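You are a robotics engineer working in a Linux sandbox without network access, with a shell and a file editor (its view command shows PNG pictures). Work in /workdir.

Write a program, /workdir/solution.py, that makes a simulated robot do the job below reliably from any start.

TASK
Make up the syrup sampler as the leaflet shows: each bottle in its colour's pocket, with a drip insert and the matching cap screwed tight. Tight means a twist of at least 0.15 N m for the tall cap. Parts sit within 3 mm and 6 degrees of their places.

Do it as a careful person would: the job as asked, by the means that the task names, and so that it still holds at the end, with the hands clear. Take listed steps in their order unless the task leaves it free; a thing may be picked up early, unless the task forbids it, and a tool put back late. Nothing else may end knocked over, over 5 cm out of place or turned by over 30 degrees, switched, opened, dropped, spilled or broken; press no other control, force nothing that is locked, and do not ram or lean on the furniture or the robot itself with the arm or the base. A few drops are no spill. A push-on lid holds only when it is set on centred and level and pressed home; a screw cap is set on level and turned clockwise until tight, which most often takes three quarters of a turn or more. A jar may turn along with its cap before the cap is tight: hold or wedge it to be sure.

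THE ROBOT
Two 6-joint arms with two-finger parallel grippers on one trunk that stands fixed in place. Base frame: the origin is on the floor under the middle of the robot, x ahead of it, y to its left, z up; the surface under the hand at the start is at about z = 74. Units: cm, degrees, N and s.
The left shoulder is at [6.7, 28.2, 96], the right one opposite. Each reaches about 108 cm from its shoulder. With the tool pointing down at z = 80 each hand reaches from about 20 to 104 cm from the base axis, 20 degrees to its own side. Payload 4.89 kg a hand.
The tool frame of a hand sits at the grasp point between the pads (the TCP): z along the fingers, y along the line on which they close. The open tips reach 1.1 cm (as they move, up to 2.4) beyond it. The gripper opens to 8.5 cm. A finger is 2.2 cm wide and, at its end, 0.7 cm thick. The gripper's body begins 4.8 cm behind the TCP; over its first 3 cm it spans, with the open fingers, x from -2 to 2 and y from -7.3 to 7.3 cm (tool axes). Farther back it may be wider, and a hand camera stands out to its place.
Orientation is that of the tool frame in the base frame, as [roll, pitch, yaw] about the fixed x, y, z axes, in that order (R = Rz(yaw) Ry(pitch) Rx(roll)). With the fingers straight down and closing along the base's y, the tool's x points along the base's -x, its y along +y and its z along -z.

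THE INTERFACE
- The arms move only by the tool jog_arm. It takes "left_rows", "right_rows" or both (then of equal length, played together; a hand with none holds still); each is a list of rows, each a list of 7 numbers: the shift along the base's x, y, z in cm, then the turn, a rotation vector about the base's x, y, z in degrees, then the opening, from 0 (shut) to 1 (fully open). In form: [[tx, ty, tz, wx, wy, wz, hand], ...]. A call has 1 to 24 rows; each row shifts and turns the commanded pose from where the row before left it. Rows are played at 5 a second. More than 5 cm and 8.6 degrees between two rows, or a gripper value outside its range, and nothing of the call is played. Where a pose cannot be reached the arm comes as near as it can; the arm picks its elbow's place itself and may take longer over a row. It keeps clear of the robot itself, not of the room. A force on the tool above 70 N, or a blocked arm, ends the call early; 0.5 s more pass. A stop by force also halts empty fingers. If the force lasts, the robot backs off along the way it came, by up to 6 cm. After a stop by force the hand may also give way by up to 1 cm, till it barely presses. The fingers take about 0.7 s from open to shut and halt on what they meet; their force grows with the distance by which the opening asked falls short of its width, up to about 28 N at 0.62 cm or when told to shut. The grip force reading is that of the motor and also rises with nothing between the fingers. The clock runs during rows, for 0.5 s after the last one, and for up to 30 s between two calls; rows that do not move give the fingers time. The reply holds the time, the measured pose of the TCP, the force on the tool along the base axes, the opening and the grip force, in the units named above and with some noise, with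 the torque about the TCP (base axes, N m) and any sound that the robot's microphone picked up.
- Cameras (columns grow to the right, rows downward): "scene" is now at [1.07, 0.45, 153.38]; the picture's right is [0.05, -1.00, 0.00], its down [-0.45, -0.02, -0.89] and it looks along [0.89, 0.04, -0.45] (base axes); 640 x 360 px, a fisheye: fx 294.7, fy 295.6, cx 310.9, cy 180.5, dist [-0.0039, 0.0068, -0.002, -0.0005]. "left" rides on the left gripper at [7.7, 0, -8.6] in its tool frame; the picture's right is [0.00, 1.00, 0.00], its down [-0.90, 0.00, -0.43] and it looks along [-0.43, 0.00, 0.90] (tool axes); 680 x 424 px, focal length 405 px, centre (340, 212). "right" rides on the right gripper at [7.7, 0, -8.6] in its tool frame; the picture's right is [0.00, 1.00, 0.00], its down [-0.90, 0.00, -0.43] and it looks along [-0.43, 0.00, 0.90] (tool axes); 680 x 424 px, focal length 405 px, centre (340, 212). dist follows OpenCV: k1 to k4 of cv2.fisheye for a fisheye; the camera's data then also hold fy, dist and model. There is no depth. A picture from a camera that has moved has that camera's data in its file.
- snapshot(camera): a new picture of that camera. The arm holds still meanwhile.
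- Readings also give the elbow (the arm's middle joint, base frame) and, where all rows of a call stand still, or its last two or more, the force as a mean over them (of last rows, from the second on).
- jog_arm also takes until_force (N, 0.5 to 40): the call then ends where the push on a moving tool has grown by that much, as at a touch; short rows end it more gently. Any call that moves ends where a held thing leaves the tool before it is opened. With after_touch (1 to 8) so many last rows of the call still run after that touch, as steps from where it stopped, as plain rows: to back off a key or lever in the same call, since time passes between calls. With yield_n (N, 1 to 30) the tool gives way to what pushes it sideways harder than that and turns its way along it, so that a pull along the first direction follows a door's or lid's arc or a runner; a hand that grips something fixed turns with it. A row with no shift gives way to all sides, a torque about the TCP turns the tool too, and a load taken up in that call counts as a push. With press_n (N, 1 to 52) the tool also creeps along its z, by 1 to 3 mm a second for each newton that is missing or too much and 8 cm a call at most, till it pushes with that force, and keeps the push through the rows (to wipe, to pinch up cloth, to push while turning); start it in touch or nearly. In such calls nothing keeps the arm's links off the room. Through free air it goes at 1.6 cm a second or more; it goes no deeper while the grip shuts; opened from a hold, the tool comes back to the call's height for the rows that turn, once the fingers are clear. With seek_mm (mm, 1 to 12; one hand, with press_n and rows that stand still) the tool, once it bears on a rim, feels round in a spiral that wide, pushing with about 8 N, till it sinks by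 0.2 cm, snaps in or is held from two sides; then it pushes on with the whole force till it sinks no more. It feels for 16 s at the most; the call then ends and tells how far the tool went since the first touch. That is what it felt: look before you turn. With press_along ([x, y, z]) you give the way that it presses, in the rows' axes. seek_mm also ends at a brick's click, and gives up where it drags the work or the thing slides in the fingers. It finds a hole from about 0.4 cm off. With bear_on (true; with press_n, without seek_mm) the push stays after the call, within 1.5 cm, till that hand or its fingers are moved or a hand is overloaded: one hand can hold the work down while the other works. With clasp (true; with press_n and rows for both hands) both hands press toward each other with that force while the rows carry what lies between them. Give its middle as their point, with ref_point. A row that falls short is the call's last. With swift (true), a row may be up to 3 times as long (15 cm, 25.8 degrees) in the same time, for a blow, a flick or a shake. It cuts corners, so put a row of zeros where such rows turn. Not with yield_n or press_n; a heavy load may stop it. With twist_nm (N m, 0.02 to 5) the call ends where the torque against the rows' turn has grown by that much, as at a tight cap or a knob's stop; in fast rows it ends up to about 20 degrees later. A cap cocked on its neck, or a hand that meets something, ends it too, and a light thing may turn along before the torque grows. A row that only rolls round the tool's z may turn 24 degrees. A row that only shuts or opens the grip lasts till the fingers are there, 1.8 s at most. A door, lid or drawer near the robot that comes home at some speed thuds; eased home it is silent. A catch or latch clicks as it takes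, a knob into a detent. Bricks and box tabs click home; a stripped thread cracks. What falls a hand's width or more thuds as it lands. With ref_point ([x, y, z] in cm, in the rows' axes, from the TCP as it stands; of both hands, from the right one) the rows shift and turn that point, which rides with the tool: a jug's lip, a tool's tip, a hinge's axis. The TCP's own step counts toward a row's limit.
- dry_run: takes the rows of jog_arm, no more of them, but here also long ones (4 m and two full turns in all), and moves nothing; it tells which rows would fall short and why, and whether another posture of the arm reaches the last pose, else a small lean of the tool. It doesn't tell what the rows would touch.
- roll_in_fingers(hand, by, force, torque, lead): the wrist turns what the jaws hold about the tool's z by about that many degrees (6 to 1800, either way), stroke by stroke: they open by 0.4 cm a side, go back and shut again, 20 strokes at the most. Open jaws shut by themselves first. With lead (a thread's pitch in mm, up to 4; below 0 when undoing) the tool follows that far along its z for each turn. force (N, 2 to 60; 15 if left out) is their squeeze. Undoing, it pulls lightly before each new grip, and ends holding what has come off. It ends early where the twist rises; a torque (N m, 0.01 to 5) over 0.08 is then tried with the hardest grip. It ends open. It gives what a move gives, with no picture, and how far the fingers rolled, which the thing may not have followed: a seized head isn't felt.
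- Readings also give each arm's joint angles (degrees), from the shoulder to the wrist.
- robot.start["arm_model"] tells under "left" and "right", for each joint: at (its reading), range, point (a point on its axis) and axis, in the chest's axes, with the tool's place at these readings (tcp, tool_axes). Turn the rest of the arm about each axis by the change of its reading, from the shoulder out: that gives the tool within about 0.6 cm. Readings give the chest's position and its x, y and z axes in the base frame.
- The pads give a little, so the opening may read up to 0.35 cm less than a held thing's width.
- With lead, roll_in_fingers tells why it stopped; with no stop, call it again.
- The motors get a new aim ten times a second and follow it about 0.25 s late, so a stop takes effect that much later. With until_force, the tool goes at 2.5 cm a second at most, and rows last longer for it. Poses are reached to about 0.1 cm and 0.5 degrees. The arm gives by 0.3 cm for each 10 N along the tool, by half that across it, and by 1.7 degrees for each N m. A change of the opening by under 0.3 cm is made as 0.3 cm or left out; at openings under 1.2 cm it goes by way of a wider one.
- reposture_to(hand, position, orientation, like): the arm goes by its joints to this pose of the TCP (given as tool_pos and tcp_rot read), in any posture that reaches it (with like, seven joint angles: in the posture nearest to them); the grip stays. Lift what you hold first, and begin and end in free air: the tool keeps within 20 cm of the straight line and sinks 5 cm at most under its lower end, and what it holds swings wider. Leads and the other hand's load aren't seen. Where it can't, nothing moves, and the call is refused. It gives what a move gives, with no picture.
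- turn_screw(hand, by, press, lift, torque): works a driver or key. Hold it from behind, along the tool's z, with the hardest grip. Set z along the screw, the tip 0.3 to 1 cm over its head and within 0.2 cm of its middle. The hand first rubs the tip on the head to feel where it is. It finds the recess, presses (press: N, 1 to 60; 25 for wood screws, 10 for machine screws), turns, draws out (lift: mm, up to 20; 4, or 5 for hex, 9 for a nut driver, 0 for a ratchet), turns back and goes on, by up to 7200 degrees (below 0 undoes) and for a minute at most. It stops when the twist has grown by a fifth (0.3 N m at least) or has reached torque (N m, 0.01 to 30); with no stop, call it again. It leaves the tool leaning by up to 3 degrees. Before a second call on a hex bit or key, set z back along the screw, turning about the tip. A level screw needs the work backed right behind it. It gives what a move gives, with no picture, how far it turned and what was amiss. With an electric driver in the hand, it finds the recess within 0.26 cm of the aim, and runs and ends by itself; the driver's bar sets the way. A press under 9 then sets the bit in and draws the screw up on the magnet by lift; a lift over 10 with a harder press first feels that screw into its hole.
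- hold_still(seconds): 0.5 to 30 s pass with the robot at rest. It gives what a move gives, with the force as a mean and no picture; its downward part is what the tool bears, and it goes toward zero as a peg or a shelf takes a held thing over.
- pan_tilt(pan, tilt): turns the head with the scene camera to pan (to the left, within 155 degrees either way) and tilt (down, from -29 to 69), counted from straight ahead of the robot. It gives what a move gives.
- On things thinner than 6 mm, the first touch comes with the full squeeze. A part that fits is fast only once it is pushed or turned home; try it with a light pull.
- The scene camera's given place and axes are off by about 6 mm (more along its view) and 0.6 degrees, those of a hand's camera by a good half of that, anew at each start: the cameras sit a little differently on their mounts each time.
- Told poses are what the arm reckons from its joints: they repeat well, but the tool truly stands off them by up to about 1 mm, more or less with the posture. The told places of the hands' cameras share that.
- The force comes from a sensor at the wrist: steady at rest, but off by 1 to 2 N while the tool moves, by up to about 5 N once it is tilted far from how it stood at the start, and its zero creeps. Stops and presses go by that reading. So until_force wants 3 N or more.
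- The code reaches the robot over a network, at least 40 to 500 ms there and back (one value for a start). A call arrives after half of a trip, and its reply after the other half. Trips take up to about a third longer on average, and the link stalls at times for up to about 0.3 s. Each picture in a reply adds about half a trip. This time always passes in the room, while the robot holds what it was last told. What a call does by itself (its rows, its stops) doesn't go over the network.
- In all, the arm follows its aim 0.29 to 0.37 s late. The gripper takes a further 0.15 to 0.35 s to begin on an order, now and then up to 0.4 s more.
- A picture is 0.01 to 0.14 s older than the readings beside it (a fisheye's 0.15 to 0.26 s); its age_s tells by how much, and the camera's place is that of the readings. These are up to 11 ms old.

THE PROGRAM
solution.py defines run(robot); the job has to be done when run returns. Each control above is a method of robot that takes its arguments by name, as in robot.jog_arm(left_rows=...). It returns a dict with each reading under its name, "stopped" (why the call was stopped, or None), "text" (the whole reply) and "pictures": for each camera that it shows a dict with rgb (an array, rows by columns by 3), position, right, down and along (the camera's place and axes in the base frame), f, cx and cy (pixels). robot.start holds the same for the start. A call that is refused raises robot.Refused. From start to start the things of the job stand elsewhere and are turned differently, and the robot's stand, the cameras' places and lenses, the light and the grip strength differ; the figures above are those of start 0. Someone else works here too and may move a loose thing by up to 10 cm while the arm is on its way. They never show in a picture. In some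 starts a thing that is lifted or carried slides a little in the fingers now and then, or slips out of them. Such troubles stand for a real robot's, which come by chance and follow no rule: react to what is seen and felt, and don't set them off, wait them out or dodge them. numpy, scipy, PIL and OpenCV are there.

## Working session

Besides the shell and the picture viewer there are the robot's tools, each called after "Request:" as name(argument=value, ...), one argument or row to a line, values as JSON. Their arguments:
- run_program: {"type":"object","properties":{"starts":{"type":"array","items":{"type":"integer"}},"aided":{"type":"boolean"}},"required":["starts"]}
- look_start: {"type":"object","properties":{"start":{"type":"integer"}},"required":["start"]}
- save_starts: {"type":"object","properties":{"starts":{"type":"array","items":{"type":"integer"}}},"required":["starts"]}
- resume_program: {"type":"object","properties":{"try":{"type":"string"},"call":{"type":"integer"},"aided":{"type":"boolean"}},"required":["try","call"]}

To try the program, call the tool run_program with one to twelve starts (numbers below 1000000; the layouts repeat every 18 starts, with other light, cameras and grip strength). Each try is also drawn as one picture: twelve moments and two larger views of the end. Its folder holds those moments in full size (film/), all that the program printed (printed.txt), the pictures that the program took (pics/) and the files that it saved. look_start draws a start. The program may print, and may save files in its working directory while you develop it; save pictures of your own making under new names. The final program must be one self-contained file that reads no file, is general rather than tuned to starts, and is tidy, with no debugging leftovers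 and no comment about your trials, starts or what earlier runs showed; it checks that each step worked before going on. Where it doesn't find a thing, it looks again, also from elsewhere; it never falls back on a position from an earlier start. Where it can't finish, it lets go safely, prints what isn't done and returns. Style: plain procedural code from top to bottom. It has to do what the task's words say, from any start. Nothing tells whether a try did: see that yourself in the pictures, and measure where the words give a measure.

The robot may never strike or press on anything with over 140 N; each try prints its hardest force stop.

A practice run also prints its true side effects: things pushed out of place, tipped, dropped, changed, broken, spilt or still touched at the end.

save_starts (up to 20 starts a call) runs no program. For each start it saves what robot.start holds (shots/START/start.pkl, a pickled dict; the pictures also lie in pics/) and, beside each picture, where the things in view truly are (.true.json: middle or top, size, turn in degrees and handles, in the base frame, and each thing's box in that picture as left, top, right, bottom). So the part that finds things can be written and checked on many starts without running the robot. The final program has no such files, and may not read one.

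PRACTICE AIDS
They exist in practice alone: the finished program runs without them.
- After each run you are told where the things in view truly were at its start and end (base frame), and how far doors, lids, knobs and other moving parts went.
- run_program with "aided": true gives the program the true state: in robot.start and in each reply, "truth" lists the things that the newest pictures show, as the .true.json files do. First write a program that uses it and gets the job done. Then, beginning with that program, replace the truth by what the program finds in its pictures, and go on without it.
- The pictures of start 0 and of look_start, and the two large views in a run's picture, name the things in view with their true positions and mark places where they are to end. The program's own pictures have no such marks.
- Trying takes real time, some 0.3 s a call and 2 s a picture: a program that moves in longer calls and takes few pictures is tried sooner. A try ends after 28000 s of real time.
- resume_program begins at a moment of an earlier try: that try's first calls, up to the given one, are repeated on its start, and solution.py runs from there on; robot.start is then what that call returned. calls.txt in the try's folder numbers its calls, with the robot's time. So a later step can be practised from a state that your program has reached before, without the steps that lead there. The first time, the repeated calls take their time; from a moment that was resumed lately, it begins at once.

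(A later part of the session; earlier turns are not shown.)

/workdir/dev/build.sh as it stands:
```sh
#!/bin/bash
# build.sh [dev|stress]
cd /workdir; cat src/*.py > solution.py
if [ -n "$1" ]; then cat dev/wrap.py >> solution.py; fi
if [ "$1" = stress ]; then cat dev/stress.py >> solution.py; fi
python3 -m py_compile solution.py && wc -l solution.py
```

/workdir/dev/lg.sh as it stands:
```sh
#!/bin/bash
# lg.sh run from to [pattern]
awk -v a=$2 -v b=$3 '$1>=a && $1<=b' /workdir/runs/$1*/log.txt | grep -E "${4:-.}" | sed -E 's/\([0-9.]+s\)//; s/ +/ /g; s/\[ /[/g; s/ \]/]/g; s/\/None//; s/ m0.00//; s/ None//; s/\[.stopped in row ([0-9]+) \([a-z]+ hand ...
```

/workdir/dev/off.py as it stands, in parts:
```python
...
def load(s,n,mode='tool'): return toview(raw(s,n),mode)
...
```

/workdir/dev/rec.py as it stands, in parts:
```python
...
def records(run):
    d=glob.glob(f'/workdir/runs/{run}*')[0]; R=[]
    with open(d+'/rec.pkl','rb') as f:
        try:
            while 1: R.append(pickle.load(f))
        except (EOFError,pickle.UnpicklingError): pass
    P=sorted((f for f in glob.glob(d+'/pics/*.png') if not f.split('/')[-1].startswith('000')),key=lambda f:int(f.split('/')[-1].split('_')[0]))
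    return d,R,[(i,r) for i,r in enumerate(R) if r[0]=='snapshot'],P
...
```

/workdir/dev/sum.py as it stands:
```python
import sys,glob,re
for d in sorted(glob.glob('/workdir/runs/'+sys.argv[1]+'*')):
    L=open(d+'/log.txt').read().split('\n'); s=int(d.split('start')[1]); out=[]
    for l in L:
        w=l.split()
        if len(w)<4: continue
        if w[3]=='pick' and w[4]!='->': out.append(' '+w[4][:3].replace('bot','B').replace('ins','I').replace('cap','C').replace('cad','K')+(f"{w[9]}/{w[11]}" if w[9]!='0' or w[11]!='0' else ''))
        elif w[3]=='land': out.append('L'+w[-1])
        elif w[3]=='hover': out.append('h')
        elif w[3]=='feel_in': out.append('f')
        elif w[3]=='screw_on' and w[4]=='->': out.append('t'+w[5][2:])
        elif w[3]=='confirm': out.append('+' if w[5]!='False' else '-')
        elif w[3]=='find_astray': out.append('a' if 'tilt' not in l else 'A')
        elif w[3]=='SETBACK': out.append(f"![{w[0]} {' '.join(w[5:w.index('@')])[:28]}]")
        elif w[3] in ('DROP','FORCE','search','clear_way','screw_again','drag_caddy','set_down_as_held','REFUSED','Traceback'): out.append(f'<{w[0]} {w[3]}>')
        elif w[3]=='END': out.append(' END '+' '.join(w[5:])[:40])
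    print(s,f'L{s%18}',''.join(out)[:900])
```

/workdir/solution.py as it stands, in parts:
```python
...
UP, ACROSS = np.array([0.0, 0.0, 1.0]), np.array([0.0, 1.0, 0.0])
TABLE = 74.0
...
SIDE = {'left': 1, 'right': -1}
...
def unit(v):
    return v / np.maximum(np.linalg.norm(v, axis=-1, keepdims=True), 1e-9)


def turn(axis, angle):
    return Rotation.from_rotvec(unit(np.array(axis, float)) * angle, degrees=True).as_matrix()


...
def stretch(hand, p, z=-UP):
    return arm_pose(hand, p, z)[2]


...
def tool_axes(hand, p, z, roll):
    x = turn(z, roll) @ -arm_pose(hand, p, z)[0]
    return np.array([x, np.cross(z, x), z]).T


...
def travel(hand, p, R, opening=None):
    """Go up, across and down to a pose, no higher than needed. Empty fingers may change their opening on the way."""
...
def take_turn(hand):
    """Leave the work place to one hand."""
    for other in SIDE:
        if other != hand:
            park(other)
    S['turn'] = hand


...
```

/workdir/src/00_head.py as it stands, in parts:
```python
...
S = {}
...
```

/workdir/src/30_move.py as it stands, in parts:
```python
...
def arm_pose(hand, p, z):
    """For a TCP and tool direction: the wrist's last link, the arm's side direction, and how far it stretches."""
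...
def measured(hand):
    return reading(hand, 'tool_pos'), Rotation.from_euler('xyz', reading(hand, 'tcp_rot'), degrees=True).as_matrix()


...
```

View /workdir/tmp/a.png

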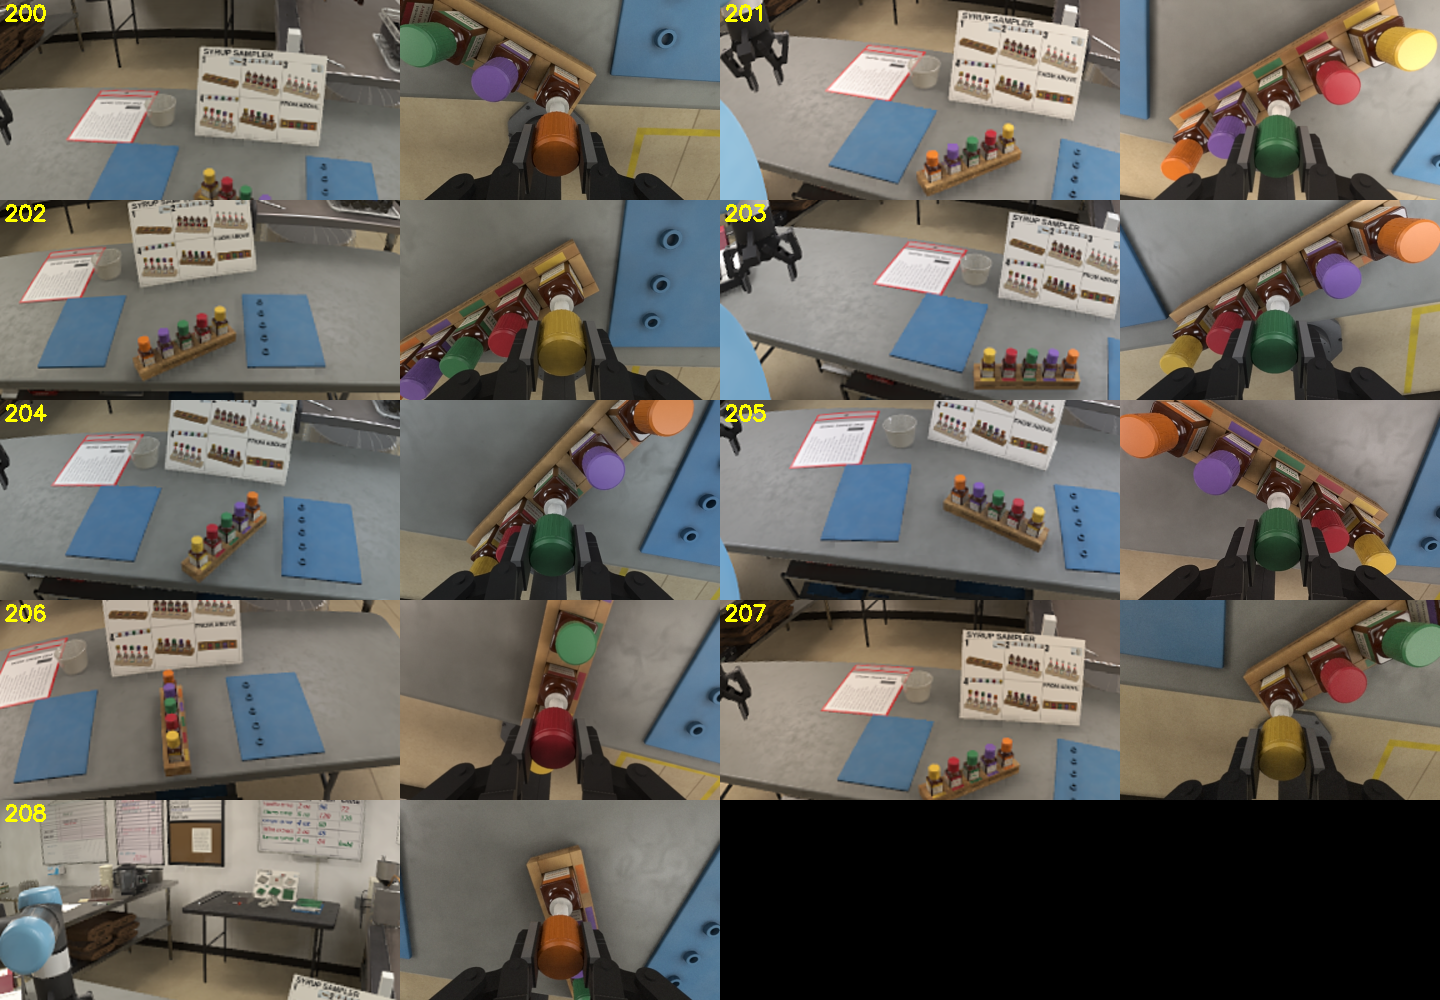

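Request:
run_program(
  starts=[206],
  aided=true,
)

```text
start 206: the program ran to its end; ended at 2106 s after 879 calls; force stops 0; side effects: none; picture: runs/020_start206/film.png
truly, at the start (base frame, cm): sampler caddy middle [73.2, 12.1, 75.7], turned -3.0 degrees; square vanilla bottle middle [72.8, 39.7, 79.1], turned -13.0 degrees; drip insert middle [61.2, -36.3, 74.9], turned 126.0 degrees; square cherry bottle middle [65.8, 45.4, 79.1], turned -18.0 degrees; drip insert middle [56.5, -32.4, 76.0], turned -94.0 degrees; square mint bottle middle [84.6, 42.9, 79.1], turned -16.0 degrees; drip insert middle [62.1, -21.1, 76.0], turned 143.0 degrees; square lavender bottle middle [59.7, 42.3, 79.1], turned 166.0 degrees; drip insert middle [84.9, -37.4, 74.9], turned -39.0 degrees; square ginger bottle middle [72.4, 31.0, 79.1], turned 48.0 degrees; drip insert middle [79.5, -24.0, 76.0], turned 115.0 degrees; tall cap middle [72.7, -12.5, 76.3], turned 70.0 degrees; tall cap middle [66.0, -9.7, 75.4], turned 2.0 degrees; tall cap middle [73.7, -21.9, 76.3], turned -166.0 degrees; tall cap middle [77.6, -13.5, 76.3], turned -77.0 degrees; tall cap middle [59.7, -14.8, 76.3], turned 37.0 degrees
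truly, at the end (base frame, cm): sampler caddy middle [63.9, 7.0, 75.7], turned -3.0 degrees; square vanilla bottle middle [52.8, 7.6, 79.1], turned 177.0 degrees; drip insert middle [60.0, -27.9, 75.8], turned 90.0 degrees; square cherry bottle middle [58.3, 7.3, 79.1], turned 177.0 degrees; square mint bottle middle [63.9, 7.0, 79.1], turned 177.0 degrees; square lavender bottle middle [69.5, 6.7, 79.1], turned -3.0 degrees; square ginger bottle middle [75.1, 6.5, 79.1], turned 87.0 degrees; tall cap middle [72.7, -12.5, 76.3], turned 70.0 degrees; tall cap middle [66.0, -9.7, 75.4], turned 2.0 degrees; tall cap middle [73.7, -21.9, 76.3], turned -166.0 degrees; tall cap middle [77.6, -13.5, 76.3], turned -77.0 degrees; tall cap middle [59.7, -14.8, 76.3], turned 37.0 degrees
Setback: the arm fell short of its pose
Setback: the arm fell short of its pose
Setback: the arm fell short of its pose
Setback: the arm fell short of its pose
Setback: the arm fell short of its pose
Setback: the arm fell short of its pose
Setback: the arm fell short of its pose
Setback: the arm fell short of its pose
Setback: the arm fell short of its pose
Setback: the arm fell short of its pose
Setback: the arm fell short of its pose
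Setback: the arm fell short of its pose
Setback: the arm fell short of its pose
Setback: the arm fell short of its pose
Setback: the arm fell short of its pose
Setback: the arm fell short of its pose
Setback: the arm fell short of its pose
Setback: the arm fell short of its pose
Setback: the arm fell short of its pose
Setback: the arm fell short of its pose
Setback: the arm fell short of its pose
Setback: the arm fell short of its pose
Setback: the arm fell short of its pose
Setback: the arm fell short of its pose
Setback: the arm fell short of its pose
Setback: the arm fell short of its pose
Setback: the arm fell short of its pose
Setback: the arm fell short of its pose
Setback: the arm fell short of its pose
Setback: the arm fell short of its pose
Setback: the arm fell short of its pose
Not done: the insert of pocket 2
Not done: the cap of pocket 1
Not done: the cap of pocket 2
Not done: the cap of pocket 3
Not done: the cap of pocket 4
Not done: the cap of pocket 5
```

```bash
cd /workdir && dev/build.sh >/dev/null; python3 dev/sum.py 020 | cut -c1-500; n=$(grep -m1 SETBACK runs/020_start206/log.txt | awk '{print $1}'); W=260 dev/lg.sh 020_start206 $((n-22)) $((n+42))
```

```text
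206 L8  KL0 Bh+ Bh+ Bh+ Bh+ Bh+ Ih+ Ih+ Ih+ I110/2L62 I20/42h+ I110/2L62 I0/62![407 arm fell short of its pose] I0/62![422 arm fell short of its pose] I0/62![439 arm fell short of its pose] I0/62![455 arm fell short of its pose] I0/62![471 arm fell short of its pose] I0/62![487 arm fell short of its pose] I0/62![503 arm fell short of its pose] I0/62![518 arm fell short of its pose] I0/63![533 arm fell short of its pose] I0/62![549 arm fell short of its pose] I0/62![564 arm fell short of its pose
 385 p106 886.2 inspect -> insert [61.19 -36.32 74.91] tilt 112 m0.75 [err [-0.01 -0.02 0.01] tilt 111] was [61.21 -36.32 74.91]; loose 6 
 385 p106 886.2 pick insert right cost 5.6 slant 110 lean 2 roll 82 open 3.3
 389 p107 896.6 creep -> 0.09 F [1. 0.4 0.4] 
 391 p107 900.2 pick -> p [1.44 0. 1.6] [-0.94 0. 0.34] o 1.96 [err [0.07 0. 2.6] tilt 111] 
 392 p108 900.2 held True p [1.46 0.03 1.51] [-0.92 -0. 0.39] o 1.96 [err [0.1 0.05 0.12] tilt 111] sup 0.46 
 392 p108 900.2 land [60.53 -28.92 75.28] tilt 62
 396 p109 910.0 held True p [1.43 0.03 1.61] [-0.94 0. 0.33] o 1.96 [err [0.03 -0.11 0.05] tilt 59] sup 0.65 
 397 p109 910.0 . {'uf': 3} [60.67, -29.14, 77.42] roll -145.6 F [0.9, 0.7, -2.6] T [0.14, 0.23, 0.14] o 1.96  STOP11 the force on the tool changed 
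 398 p109 915.4 creep -> 0.15 F [0.6 0.6 -2.8] 
 406 p111 928.8 inspect -> insert [60.05 -27.96 75.84] tilt 62 m0.84 [err [0.05 -0.06 0.04] tilt 62] was [60.01 -28.04 75.84]; loose 6 
 406 p111 928.8 pick insert right cost 3.1 slant 0 lean 62 roll -101 open 2.5
 407 p111 928.8 . {} [59.14, -26.29, 82.3] roll -94.7 F [2.5, 1.3, 0.9] T [-0.01, 0.23, -0.27] o 2.55 ["right hand out of reach, approached as far as the arm can: row 23 (row 23: the arm would meet the robot's body; short by 0.1 cm and 7.0 degrees)"]
 407 p111 935.0 SETBACK the arm fell short of its pose @ pick>travel>glide
 407 p111 935.0 recover 
 421 p116 968.8 inspect -> insert [60.03 -27.93 75.84] tilt 62 m0.84 [err [0.03 -0.03 0.04] tilt 62] was [60.03 -27.99 75.84]; loose 6 
 421 p116 968.8 pick insert right cost 3.1 slant 0 lean 62 roll -102 open 2.5
 422 p116 968.8 . {} [59.08, -26.36, 82.36] roll -98.5 F [2.2, 1.4, 0.8] T [-0.02, 0.23, -0.25] o 2.55 ["right hand out of reach, approached as far as the arm can: row 13 (row 13: the arm would meet the robot's body; short by 0.1 cm and 5.0 degrees)"]
 422 p116 973.0 SETBACK the arm fell short of its pose @ pick>travel>glide
 422 p116 973.0 recover 
 438 p121 1008.2 inspect -> insert [60.02 -27.96 75.84] tilt 62 m0.85 [err [0.02 -0.06 0.04] tilt 62] was [60.03 -27.98 75.84]; loose 6 
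 438 p121 1008.2 pick insert right cost 3.1 slant 0 lean 62 roll -102 open 2.5
 439 p121 1008.2 . {} [59.15, -26.39, 82.35] roll -99.1 F [2.5, 1.6, 1.1] T [0.0, 0.24, -0.3] o 2.48 ["right hand out of reach, approached as far as the arm can: row 13 (row 13: the arm would meet the robot's body; short by 0.1 cm and 5.0 degrees)"]
 439 p121 1012.4 SETBACK the arm fell short of its pose @ pick>travel>glide
 439 p121 1012.4 recover 
```

```bash
cd /workdir && cat > /tmp/q.py <<'E'
exec(open('/workdir/dev/rec.py').read())
R=records('020_start206')[1]
for i in (406,407,422,439,455):
    name,kw,r,st=R[i]; S['reply']=r; p,A=measured('right'); link,across,s=arm_pose('right',p,A[:,2])
    print(i,name,r['right_joint angles'],'elbow',r['right_elbow'],'p',p,'z',A[:,2],'wrist',p-24.2*A[:,2],'link',link,'across',across,round(s,1))
print(R[0][2]['arm_model']['right'])
E
python3 /tmp/q.py; grep -h "would meet\|out of reach" runs/01[3-8]*/log.txt | cut -c1-330 | head
```

```text
Traceback (most recent call last):
  File "/tmp/q.py", line 4, in <module>
    name,kw,r,st=R[i]; S['reply']=r; p,A=measured('right'); link,across,s=arm_pose('right',p,A[:,2])
                                         ~~~~~~~~^^^^^^^^^
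  File "/workdir/src/30_move.py", line 89, in measured
    return reading(hand, 'tool_pos'), Rotation.from_euler('xyz', reading(hand, 'tcp_rot'), degrees=True).as_matrix()
           ~~~~~~~^^^^^^^^^^^^^^^^^^
  File "/workdir/src/30_move.py", line 85, in reading
    return np.array(S['reply'][f'{hand}_{name}'], float)
                    ~~~~~~~~~~^^^^^^^^^^^^^^^^^^
KeyError: 'right_tool_pos'
```

```bash
cd /workdir && sed -i 's/(406,407,422,439,455)/(407,422,439,455)/' /tmp/q.py && python3 /tmp/q.py; ls dev | tr '\n' ' '
```

```text
407 jog_arm [24.1, 39.8, 0.0, 116.6, 166.5, 149.2, -94.7] elbow [30.5, -30.2, 128.71] p [ 59.14 -26.29  82.3 ] z [ 0.43 -0.75 -0.5 ] wrist [48.65 -8.21 94.5 ] link [0.9  0.4  0.18] across [-0.41  0.91  0.  ] 43.0
422 jog_arm [23.9, 39.4, 0.0, 116.9, 166.9, 148.4, -98.5] elbow [30.38, -30.4, 128.9] p [ 59.08 -26.36  82.36] z [ 0.43 -0.74 -0.51] wrist [48.59 -8.46 94.82] link [0.9  0.4  0.18] across [-0.41  0.91  0.  ] 42.8
439 jog_arm [23.8, 39.4, 0.0, 117.0, 167.5, 148.2, -99.1] elbow [30.41, -30.5, 128.91] p [ 59.15 -26.39  82.35] z [ 0.44 -0.74 -0.52] wrist [48.61 -8.57 94.88] link [0.9  0.4  0.19] across [-0.4   0.92  0.  ] 42.8
455 jog_arm [23.8, 39.4, 0.0, 117.0, 167.5, 148.2, -98.8] elbow [30.39, -30.52, 128.8] p [ 59.14 -26.43  82.32] z [ 0.43 -0.74 -0.52] wrist [48.62 -8.59 94.84] link [0.9  0.4  0.19] across [-0.4   0.92  0.  ] 42.8
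{'at': [11.63, 3.57, 0.0, 100.92, 104.52, 89.99, 11.66], 'range': [[-170.0, 170.0], [-95.0, 112.0], [0.0, 0.0], [2.0, 164.0], [-66.0, 273.0], [-170.0, 170.0], [-175.0, 175.0]], 'point': [[6.0, -42.0, 0.0], [3.22, -28.48, 0.0], [3.22, -28.48, 0.0], [8.45, -40.78, 42.42], [45.63, -33.13, 32.61], [43.07, -20.69, 32.61], [52.87, -18.67, 22.62]], 'axis': [[0.0, 0.0, 1.0], [-0.2015, 0.9795, 0.0], [0.0, 0.0, 0.0], [-0.2015, 0.9795, 0.0], [0.2015, -0.9795, 0.0], [-0.9795, -0.2015, -0.0006], [0.0005, 0.0003, -1.0]], 'slides': [False, False, False, False, False, False, False], 'tcp': [52.87, -18.67, 8.41], 'tool_axes': [[-1.0, 0.0006, -0.0005], [0.0006, 1.0, 0.0003], [0.0005, 0.0003, -1.0]]}
a1.py a2.py a3.py base.py build.sh c1.py c2.py c3.py data.py ed.py ends.py final.py g1.py k1.py k2.py l1.py lg.sh lint.py m1.py m2.py m3.py mont.py off.py p1.py p2.py p3.py rec.py s1.py s2.py s3.py stress.py sum.py t1.py t10.py t11.py t2.py t3.py t4.py t5.py t6.py t7.py t8.py t9.py v1.py wrap.py x1.py y1.py # Working notes
```

```bash
cd /workdir && cat > dev/probe.py <<'E'


def run(robot):
    import pickle, time
    S.update(robot=robot, reply=robot.start, turn='left', held=dict.fromkeys(SIDE), fixed=[], caddy=None, seated={}, loose=[], keep_out=[], grip=dict.fromkeys(SIDE, 1.0))
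    S['aim'] = {h: measured(h) for h in SIDE}
    rng, out = np.random.default_rng(int(abs(S['aim']['right'][0][0]) * 100)), []
    for hand in SIDE:
        take_turn(hand)
        p = np.array([62, 20.0 * SIDE[hand], TABLE + 30])
        travel(hand, p, tool_axes(hand, p, -UP, 0), 4.5)
        n = 0
        while n < 330:
            p = np.array([rng.uniform(42, 98), SIDE[hand] * rng.uniform(-25, 66), TABLE + rng.uniform(2, 26)])
            z = turn(UP, rng.uniform(0, 360)) @ turn(ACROSS, rng.uniform(0, 1) ** 0.5 * 64) @ -UP
            if not 30 < stretch(hand, p, z) < 80.6:
                continue
            n += 1
            p0, R0 = S['aim'][hand]
            poses = []
            for t in np.arange(1, 7) / 6:
                q = p0 + t * (p - p0)
                poses.append((q, tool_axes(hand, q, unit(-UP + t * (z + UP)), -170 * t)))
            poses += [(p, tool_axes(hand, p, z, r)) for r in range(-150, 171, 20)]
            rows, (a, A) = [], (p0, R0)
            for b, B in poses:
                rows.append([*(b - a).tolist(), *Rotation.from_matrix(B @ A.T).as_rotvec(degrees=True).tolist(), 0.55])
                a, A = b, B
            try:
                text = robot.dry_run(**{hand + '_rows': rows})['text']
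            except robot.Refused as e:
                text = 'REFUSED ' + str(e)
            out.append((hand, poses, text))
        pickle.dump(out, open('probe.pkl', 'wb'))
E
cat src/*.py dev/probe.py > solution.py
```

```text
(no output)
```

Request:
run_program(
  starts=[206,200],
  aided=true,
)

```text
start 206: the program ran to its end; ended at 169 s after 664 calls; force stops 0; side effects: none; picture: runs/021_start206/film.png
truly, at the start (base frame, cm): sampler caddy middle [73.2, 12.1, 75.7], turned -3.0 degrees; square vanilla bottle middle [72.8, 39.7, 79.1], turned -13.0 degrees; drip insert middle [61.2, -36.3, 74.9], turned 126.0 degrees; square cherry bottle middle [65.8, 45.4, 79.1], turned -18.0 degrees; drip insert middle [56.5, -32.4, 76.0], turned -94.0 degrees; square mint bottle middle [84.6, 42.9, 79.1], turned -16.0 degrees; drip insert middle [62.1, -21.1, 76.0], turned 143.0 degrees; square lavender bottle middle [59.7, 42.3, 79.1], turned 166.0 degrees; drip insert middle [84.9, -37.4, 74.9], turned -39.0 degrees; square ginger bottle middle [72.4, 31.0, 79.1], turned 48.0 degrees; drip insert middle [79.5, -24.0, 76.0], turned 115.0 degrees; tall cap middle [72.7, -12.5, 76.3], turned 70.0 degrees; tall cap middle [66.0, -9.7, 75.4], turned 2.0 degrees; tall cap middle [73.7, -21.9, 76.3], turned -166.0 degrees; tall cap middle [77.6, -13.5, 76.3], turned -77.0 degrees; tall cap middle [59.7, -14.8, 76.3], turned 37.0 degrees
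truly, at the end (base frame, cm): sampler caddy middle [73.2, 12.1, 75.7], turned -3.0 degrees; square vanilla bottle middle [72.8, 39.7, 79.1], turned -13.0 degrees; drip insert middle [61.2, -36.3, 74.9], turned 126.0 degrees; square cherry bottle middle [65.8, 45.4, 79.1], turned -18.0 degrees; drip insert middle [56.5, -32.4, 76.0], turned -94.0 degrees; square mint bottle middle [84.6, 42.9, 79.1], turned -16.0 degrees; drip insert middle [62.1, -21.1, 76.0], turned 143.0 degrees; square lavender bottle middle [59.7, 42.3, 79.1], turned 166.0 degrees; drip insert middle [84.9, -37.4, 74.9], turned -39.0 degrees; square ginger bottle middle [72.4, 31.0, 79.1], turned 48.0 degrees; drip insert middle [79.5, -24.0, 76.0], turned 115.0 degrees; tall cap middle [72.7, -12.5, 76.3], turned 70.0 degrees; tall cap middle [66.0, -9.7, 75.4], turned 2.0 degrees; tall cap middle [73.7, -21.9, 76.3], turned -166.0 degrees; tall cap middle [77.6, -13.5, 76.3], turned -77.0 degrees; tall cap middle [59.7, -14.8, 76.3], turned 37.0 degrees

start 200: the program ran to its end; ended at 117 s after 665 calls; force stops 0; side effects: none; picture: runs/021_start200/film.png
truly, at the start (base frame, cm): sampler caddy middle [75.9, 10.1, 75.7], turned -127.0 degrees; square vanilla bottle middle [75.8, 38.8, 79.1], turned 116.0 degrees; drip insert middle [82.8, -30.8, 76.0], turned -107.0 degrees; square cherry bottle middle [61.4, 30.0, 79.1], turned 166.0 degrees; drip insert middle [57.5, -30.4, 75.2], turned -159.0 degrees; square mint bottle middle [88.1, 41.8, 79.1], turned -144.0 degrees; drip insert middle [64.4, -32.7, 76.0], turned -161.0 degrees; square lavender bottle middle [65.3, 43.0, 79.1], turned 100.0 degrees; drip insert middle [69.7, -23.7, 76.0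], turned -98.0 degrees; square ginger bottle middle [80.1, 31.1, 79.1], turned 89.0 degrees; drip insert middle [64.4, -13.7, 76.0], turned 123.0 degrees; tall cap middle [82.6, -21.9, 76.3], turned 68.0 degrees; tall cap middle [87.9, -33.1, 76.3], turned 22.0 degrees; tall cap middle [79.6, -16.6, 76.3], turned -107.0 degrees; tall cap middle [56.0, -21.8, 75.4], turned -87.0 degrees; cap board middle [75.0, -24.3, 74.9], turned -92.0 degrees
truly, at the end (base frame, cm): sampler caddy middle [75.9, 10.1, 75.7], turned -127.0 degrees; square vanilla bottle middle [75.8, 38.8, 79.1], turned 116.0 degrees; drip insert middle [82.8, -30.8, 76.0], turned -107.0 degrees; square cherry bottle middle [61.4, 30.0, 79.1], turned 166.0 degrees; drip insert middle [57.5, -30.4, 75.2], turned -159.0 degrees; square mint bottle middle [88.1, 41.8, 79.1], turned -144.0 degrees; drip insert middle [64.4, -32.7, 76.0], turned -161.0 degrees; square lavender bottle middle [65.3, 43.0, 79.1], turned 100.0 degrees; drip insert middle [69.7, -23.7, 76.0], turned -98.0 degrees; square ginger bottle middle [80.1, 31.1, 79.1], turned 89.0 degrees; drip insert middle [64.4, -13.7, 76.0], turned 123.0 degrees; tall cap middle [82.6, -21.9, 76.3], turned 68.0 degrees; tall cap middle [87.9, -33.1, 76.3], turned 22.0 degrees; tall cap middle [79.6, -16.6, 76.3], turned -107.0 degrees; tall cap middle [56.0, -21.8, 75.4], turned -87.0 degrees; cap board middle [75.0, -24.3, 74.9], turned -92.0 degrees
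```

```bash
cd /workdir && cat dev/probe.py && cat src/30_move.py && python3 -c "
import pickle
d=pickle.load(open('runs/021_start206/probe.pkl','rb'))
print(len(d))
for e in d[:3]:
    print(e[0], e[1][0], e[2])
"
```

```text
def run(robot):
    import pickle, time
    S.update(robot=robot, reply=robot.start, turn='left', held=dict.fromkeys(SIDE), fixed=[], caddy=None, seated={}, loose=[], keep_out=[], grip=dict.fromkeys(SIDE, 1.0))
    S['aim'] = {h: measured(h) for h in SIDE}
    rng, out = np.random.default_rng(int(abs(S['aim']['right'][0][0]) * 100)), []
    for hand in SIDE:
        take_turn(hand)
        p = np.array([62, 20.0 * SIDE[hand], TABLE + 30])
        travel(hand, p, tool_axes(hand, p, -UP, 0), 4.5)
        n = 0
        while n < 330:
            p = np.array([rng.uniform(42, 98), SIDE[hand] * rng.uniform(-25, 66), TABLE + rng.uniform(2, 26)])
            z = turn(UP, rng.uniform(0, 360)) @ turn(ACROSS, rng.uniform(0, 1) ** 0.5 * 64) @ -UP
            if not 30 < stretch(hand, p, z) < 80.6:
                continue
            n += 1
            p0, R0 = S['aim'][hand]
            poses = []
            for t in np.arange(1, 7) / 6:
                q = p0 + t * (p - p0)
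                poses.append((q, tool_axes(hand, q, unit(-UP + t * (z + UP)), -170 * t)))
            poses += [(p, tool_axes(hand, p, z, r)) for r in range(-150, 171, 20)]
            rows, (a, A) = [], (p0, R0)
            for b, B in poses:
                rows.append([*(b - a).tolist(), *Rotation.from_matrix(B @ A.T).as_rotvec(degrees=True).tolist(), 0.55])
                a, A = b, B
            try:
                text = robot.dry_run(**{hand + '_rows': rows})['text']
            except robot.Refused as e:
                text = 'REFUSED ' + str(e)
            out.append((hand, poses, text))
        pickle.dump(out, open('probe.pkl', 'wb'))
# ---------------------------------------------------------------- arms

def arm_base(hand):
    return np.array([6, 42.0 * SIDE[hand], 96])


def arm_pose(hand, p, z):
    """For a TCP and tool direction: the wrist's last link, the arm's side direction, and how far it stretches."""
    wrist = p - 24.2 * z - arm_base(hand)
    heading = np.arctan2(wrist[1], wrist[0]) + np.arcsin(13.4 * SIDE[hand] / max(np.hypot(*wrist[:2]), 14))
    across = np.array([-np.sin(heading), np.cos(heading), 0])
    link = unit(np.cross(z, across))
    return link, across, np.linalg.norm(np.cross(wrist - 10 * link, across))


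def stretch(hand, p, z=-UP):
    return arm_pose(hand, p, z)[2]


def roll_of(hand, p, R):
    """The turn of the last joint, clockwise as seen along the tool."""
    link = arm_pose(hand, p, R[:, 2])[0]
    return np.degrees(np.arctan2(np.cross(R[:, 0], link) @ R[:, 2], -link @ R[:, 0]))


def tool_axes(hand, p, z, roll):
    x = turn(z, roll) @ -arm_pose(hand, p, z)[0]
    return np.array([x, np.cross(z, x), z]).T


def reachable(hand, p, R):
    return 30 < stretch(hand, p, R[:, 2]) < 80.6 and abs(roll_of(hand, p, R)) < 171


@lru_cache(maxsize=None)
def hand_points(opening):
    """Points all over the hand in the tool's axes, each with the room it needs around it."""
    points = []
    for solid, pitch, room in zip(finger_solids(opening), (0.4, 0.4, 0.7, 0.7, 1.2, 1.2), (0, 0, 0, 0, 0.2, 0.2)):
        edges = {tuple(sorted(face[[k - 1, k]])) for face in ConvexHull(solid).simplices for k in range(3)}
        points += [[*at, room] for edge in edges for at, _ in edge_samples(*solid[list(edge)], pitch)]
        points += [[*corner, room] for corner in solid]
    points += [[*at, 0.3] for at in grid([-2, 0, 2], np.arange(-3, 3.1), [-4.9])]
    points += [[0, 0, z, 4.4] for z in (-10.5, -13, -16, -19)]
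    points += [[8.3, -0.7, -10, 2.2], [8.3, 0.7, -10, 2.2], [5.5, 0, -11, 2.2]]
    return np.array(points)


def scene(*without):
    """Everything that is known to be on the table."""
    things = S['fixed'] + [S['caddy']] + list(S['seated'].values()) + S['loose']
    return [thing for thing in things if thing and all(thing is not other for other in without)]


def standing(*without):
    """The known things that can hide others."""
    return [thing for thing in scene(*without) if thing['kind'] != 'board']


def gap(points, room, others, floor):
    """The least free space, up to 3 cm, between points and a floor or other things."""
    least = min(3.0, (points[:, 2] - room).min() - floor)
    for other in others:
        extra = {'leaflet': 0.7, 'cup': 0.3}.get(other['kind'], 0)
        near = np.linalg.norm(points - middle(other), axis=1) - room < other['shape']['radius'] + least + extra
        if near.any():
            least = min(least, (distance(other, points[near]) - room[near]).min() - extra)
    return least


def clearance(hand, p, R, opening, others, held=None, floor=TABLE):
    """Free space around the hand and wrist at a pose, and around what the hand holds."""
    link, across, _ = arm_pose(hand, p, R[:, 2])
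    wrist = p - 24.2 * R[:, 2]
    joints = [wrist, wrist - 5 * link] + [wrist - 10 * link + SIDE[hand] * along * across for along in (0, 6, 13)]
    spots = hand_points(round(opening, 1))
    points, room = np.vstack([p + spots[:, :3] @ R.T, joints]), np.r_[spots[:, 3], np.full(5, 8.0)]
    if held:
        load = p + placed(held, held['shape']['at'][::3]) @ R.T
        points, room = np.vstack([points, load]), np.r_[room, np.zeros(len(load))]
    return gap(points, room, others + S['keep_out'], floor)


def reading(hand, name):
    return np.array(S['reply'][f'{hand}_{name}'], float)


def measured(hand):
    return reading(hand, 'tool_pos'), Rotation.from_euler('xyz', reading(hand, 'tcp_rot'), degrees=True).as_matrix()


def path(hand, start, goal, step):
    """Poses from one to another, a row apart, with the last joint turning evenly inside its range."""
    (p0, R0), (p1, R1) = start, goal
    roll0, roll1 = roll_of(hand, p0, R0), roll_of(hand, p1, R1)
    shift, lean = np.linalg.norm(p1 - p0), angle_between(R0[:, 2], R1[:, 2])
    limit = 23 if shift < 1e-3 and lean < 1e-2 else 8.3
    count = max(1, int(np.ceil(shift / step)), int(angle_between(R0[:, 0], R1[:, 0]) / limit))
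    while True:
        poses = []
        for t in np.arange(1, count + 1) / count:
            p = p0 + t * (p1 - p0)
            poses.append((p, tool_axes(hand, p, unit(R0[:, 2] + t * (R1[:, 2] - R0[:, 2])), roll0 + t * (roll1 - roll0))))
        frames = Rotation.from_matrix([R0] + [R for _, R in poses])
        largest = np.degrees((frames[1:] * frames[:-1].inv()).magnitude().max())
        if largest < limit:
            return poses
        count = max(count + 1, int(count * largest / limit))


def follow(hand, poses, **stops):
    """Play poses as rows. Returns why the robot stopped early, or None."""
    for first in range(0, len(poses), 24):
        rows, (p, R) = [], S['aim'][hand]
        for goal_p, goal_R in poses[first:first + 24]:
            spin = Rotation.from_matrix(goal_R @ R.T).as_rotvec(degrees=True)
            rows.append([*(goal_p - p).tolist(), *spin.tolist(), S['grip'][hand]])
            p, R = goal_p, goal_R
        S['reply'] = S['robot'].jog_arm(**{hand + '_rows': rows}, **stops)
        true_p, true_R = measured(hand)
        off = Rotation.from_matrix(true_R @ R.T).as_rotvec(degrees=True)
        astray = np.linalg.norm(true_p - p) > 1.0 or np.linalg.norm(off) > 4
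        S['aim'][hand] = (true_p, true_R) if S['reply']['stopped'] or astray else (p, R)
        stopped = S['reply']['stopped'] or astray and 'the arm fell short of its pose'
        if stopped and S['held'][hand]:
            S['reply'] = S['robot'].hold_still(seconds=0.5)
        if S['held'][hand] and reading(hand, 'opening') < S['held'][hand]['width'] / 2:
            S['held'][hand] = None
            raise Setback('the part slipped out of the fingers')
        if stopped:
            return stopped
    return None


def glide(hand, poses, **stops):
    """Play poses that lie in free air."""
    stopped = follow(hand, poses, **stops)
    if stopped:
        raise Setback(stopped)


def rise(hand, by, step=1.0, **stops):
    """Go straight up or down."""
    p, R = S['aim'][hand]
    return follow(hand, path(hand, (p, R), (p + by * UP, R), step), **stops)


def set_fingers(hand, opening):
    S['grip'][hand] = float(min(opening / 8.45, 1))
    follow(hand, [S['aim'][hand]] * 2)


def lifted(hand, pose, height):
    """A pose raised to a height, and drawn in toward the shoulder as far as the arm needs that."""
    p, R = np.r_[pose[0][:2], height], pose[1]
    while stretch(hand, p, R[:, 2]) > 80.6 and np.hypot(*(p - arm_base(hand))[:2]) > 40:
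        p = p - unit((p - arm_base(hand)) * [1, 1, 0])
    return p, tool_axes(hand, p, R[:, 2], roll_of(hand, *pose))


def leg(hand, start, goal, step):
    """The poses of one stretch of a way, with a rest at its end; none if it has no length."""
    moves = any(np.abs(a - b).max() > 1e-3 for a, b in zip(start, goal))
    return path(hand, start, goal, step) + [goal] if moves else []


def travel(hand, p, R, opening=None):
    """Go up, across and down to a pose, no higher than needed. Empty fingers may change their opening on the way."""
    S['aim'][hand] = start = measured(hand)
    held, others = S['held'][hand], scene()
    widths = {float(reading(hand, 'opening')), opening or float(reading(hand, 'opening'))}
    lowest = max(start[0][2], p[2], TABLE + 15 if not held and np.linalg.norm(p - start[0]) > 12 else 0)

    def room(pose):
        if stretch(hand, pose[0], pose[1][:, 2]) > 81:
            return -1
        return min(clearance(hand, *pose, width, others, held) for width in widths)

    for height in np.arange(lowest, TABLE + 46, 1.5):
        up, over = lifted(hand, start, height), lifted(hand, (p, R), height)
        slanted = [pose for low, high in ((start, up), ((p, R), over)) if np.linalg.norm((high[0] - low[0])[:2]) > 0.1
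                   for pose in path(hand, low, high, 1.5)]
        if all(room(pose) > 0.9 for pose in [up] + path(hand, up, over, 1.5)) and all(room(pose) > 0 for pose in slanted):
            break
    else:
        raise Setback('there is no free way for the hand')
    ascent, across, descent = leg(hand, start, up, 2), leg(hand, up, over, 3 if held else 4.5), leg(hand, over, (p, R), 2)
    if opening:
        glide(hand, ascent)
        ascent, S['grip'][hand] = [], float(min(opening / 8.45, 1))
    glide(hand, ascent + across + [pose for pose in descent if pose[0][2] > LOW])
    glide(hand, [pose for pose in descent if pose[0][2] <= LOW], until_force=12)
    if opening and abs(reading(hand, 'opening') - opening) > 0.3:
        set_fingers(hand, opening)


def park(hand):
    """Take a hand out of the other's way, high up beside the work place."""
    p = np.array([42, 52.0 * SIDE[hand], TABLE + 40])
    if np.linalg.norm(S['aim'][hand][0] - p) > 3:
        travel(hand, p, tool_axes(hand, p, -UP, 0))


def take_turn(hand):
    """Leave the work place to one hand."""
    for other in SIDE:
        if other != hand:
            park(other)
    S['turn'] = hand


660
left (array([ 60.76837935,  20.65382987, 102.05828967]), array([[-0.93636451, -0.34472129, -0.06624757],
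       [-0.34602704,  0.93818135,  0.00900185],
       [ 0.0590491 ,  0.03135247, -0.99776261]])) every row is in reach
left (array([ 60.7352119 ,  24.38117431, 102.72412528]), array([[-0.92722448, -0.35617982, -0.11571819],
       [-0.36804455,  0.92378606,  0.10565289],
       [ 0.06926743,  0.1405534 , -0.98764709]])) every row is in reach
left (array([ 60.4813542 ,  27.06477076, 102.39214841]), array([[-0.86708061, -0.48662174, -0.10663251],
       [-0.48002008,  0.87337744, -0.08241711],
       [ 0.13323639, -0.02027653, -0.99087685]])) every row is in reach
```

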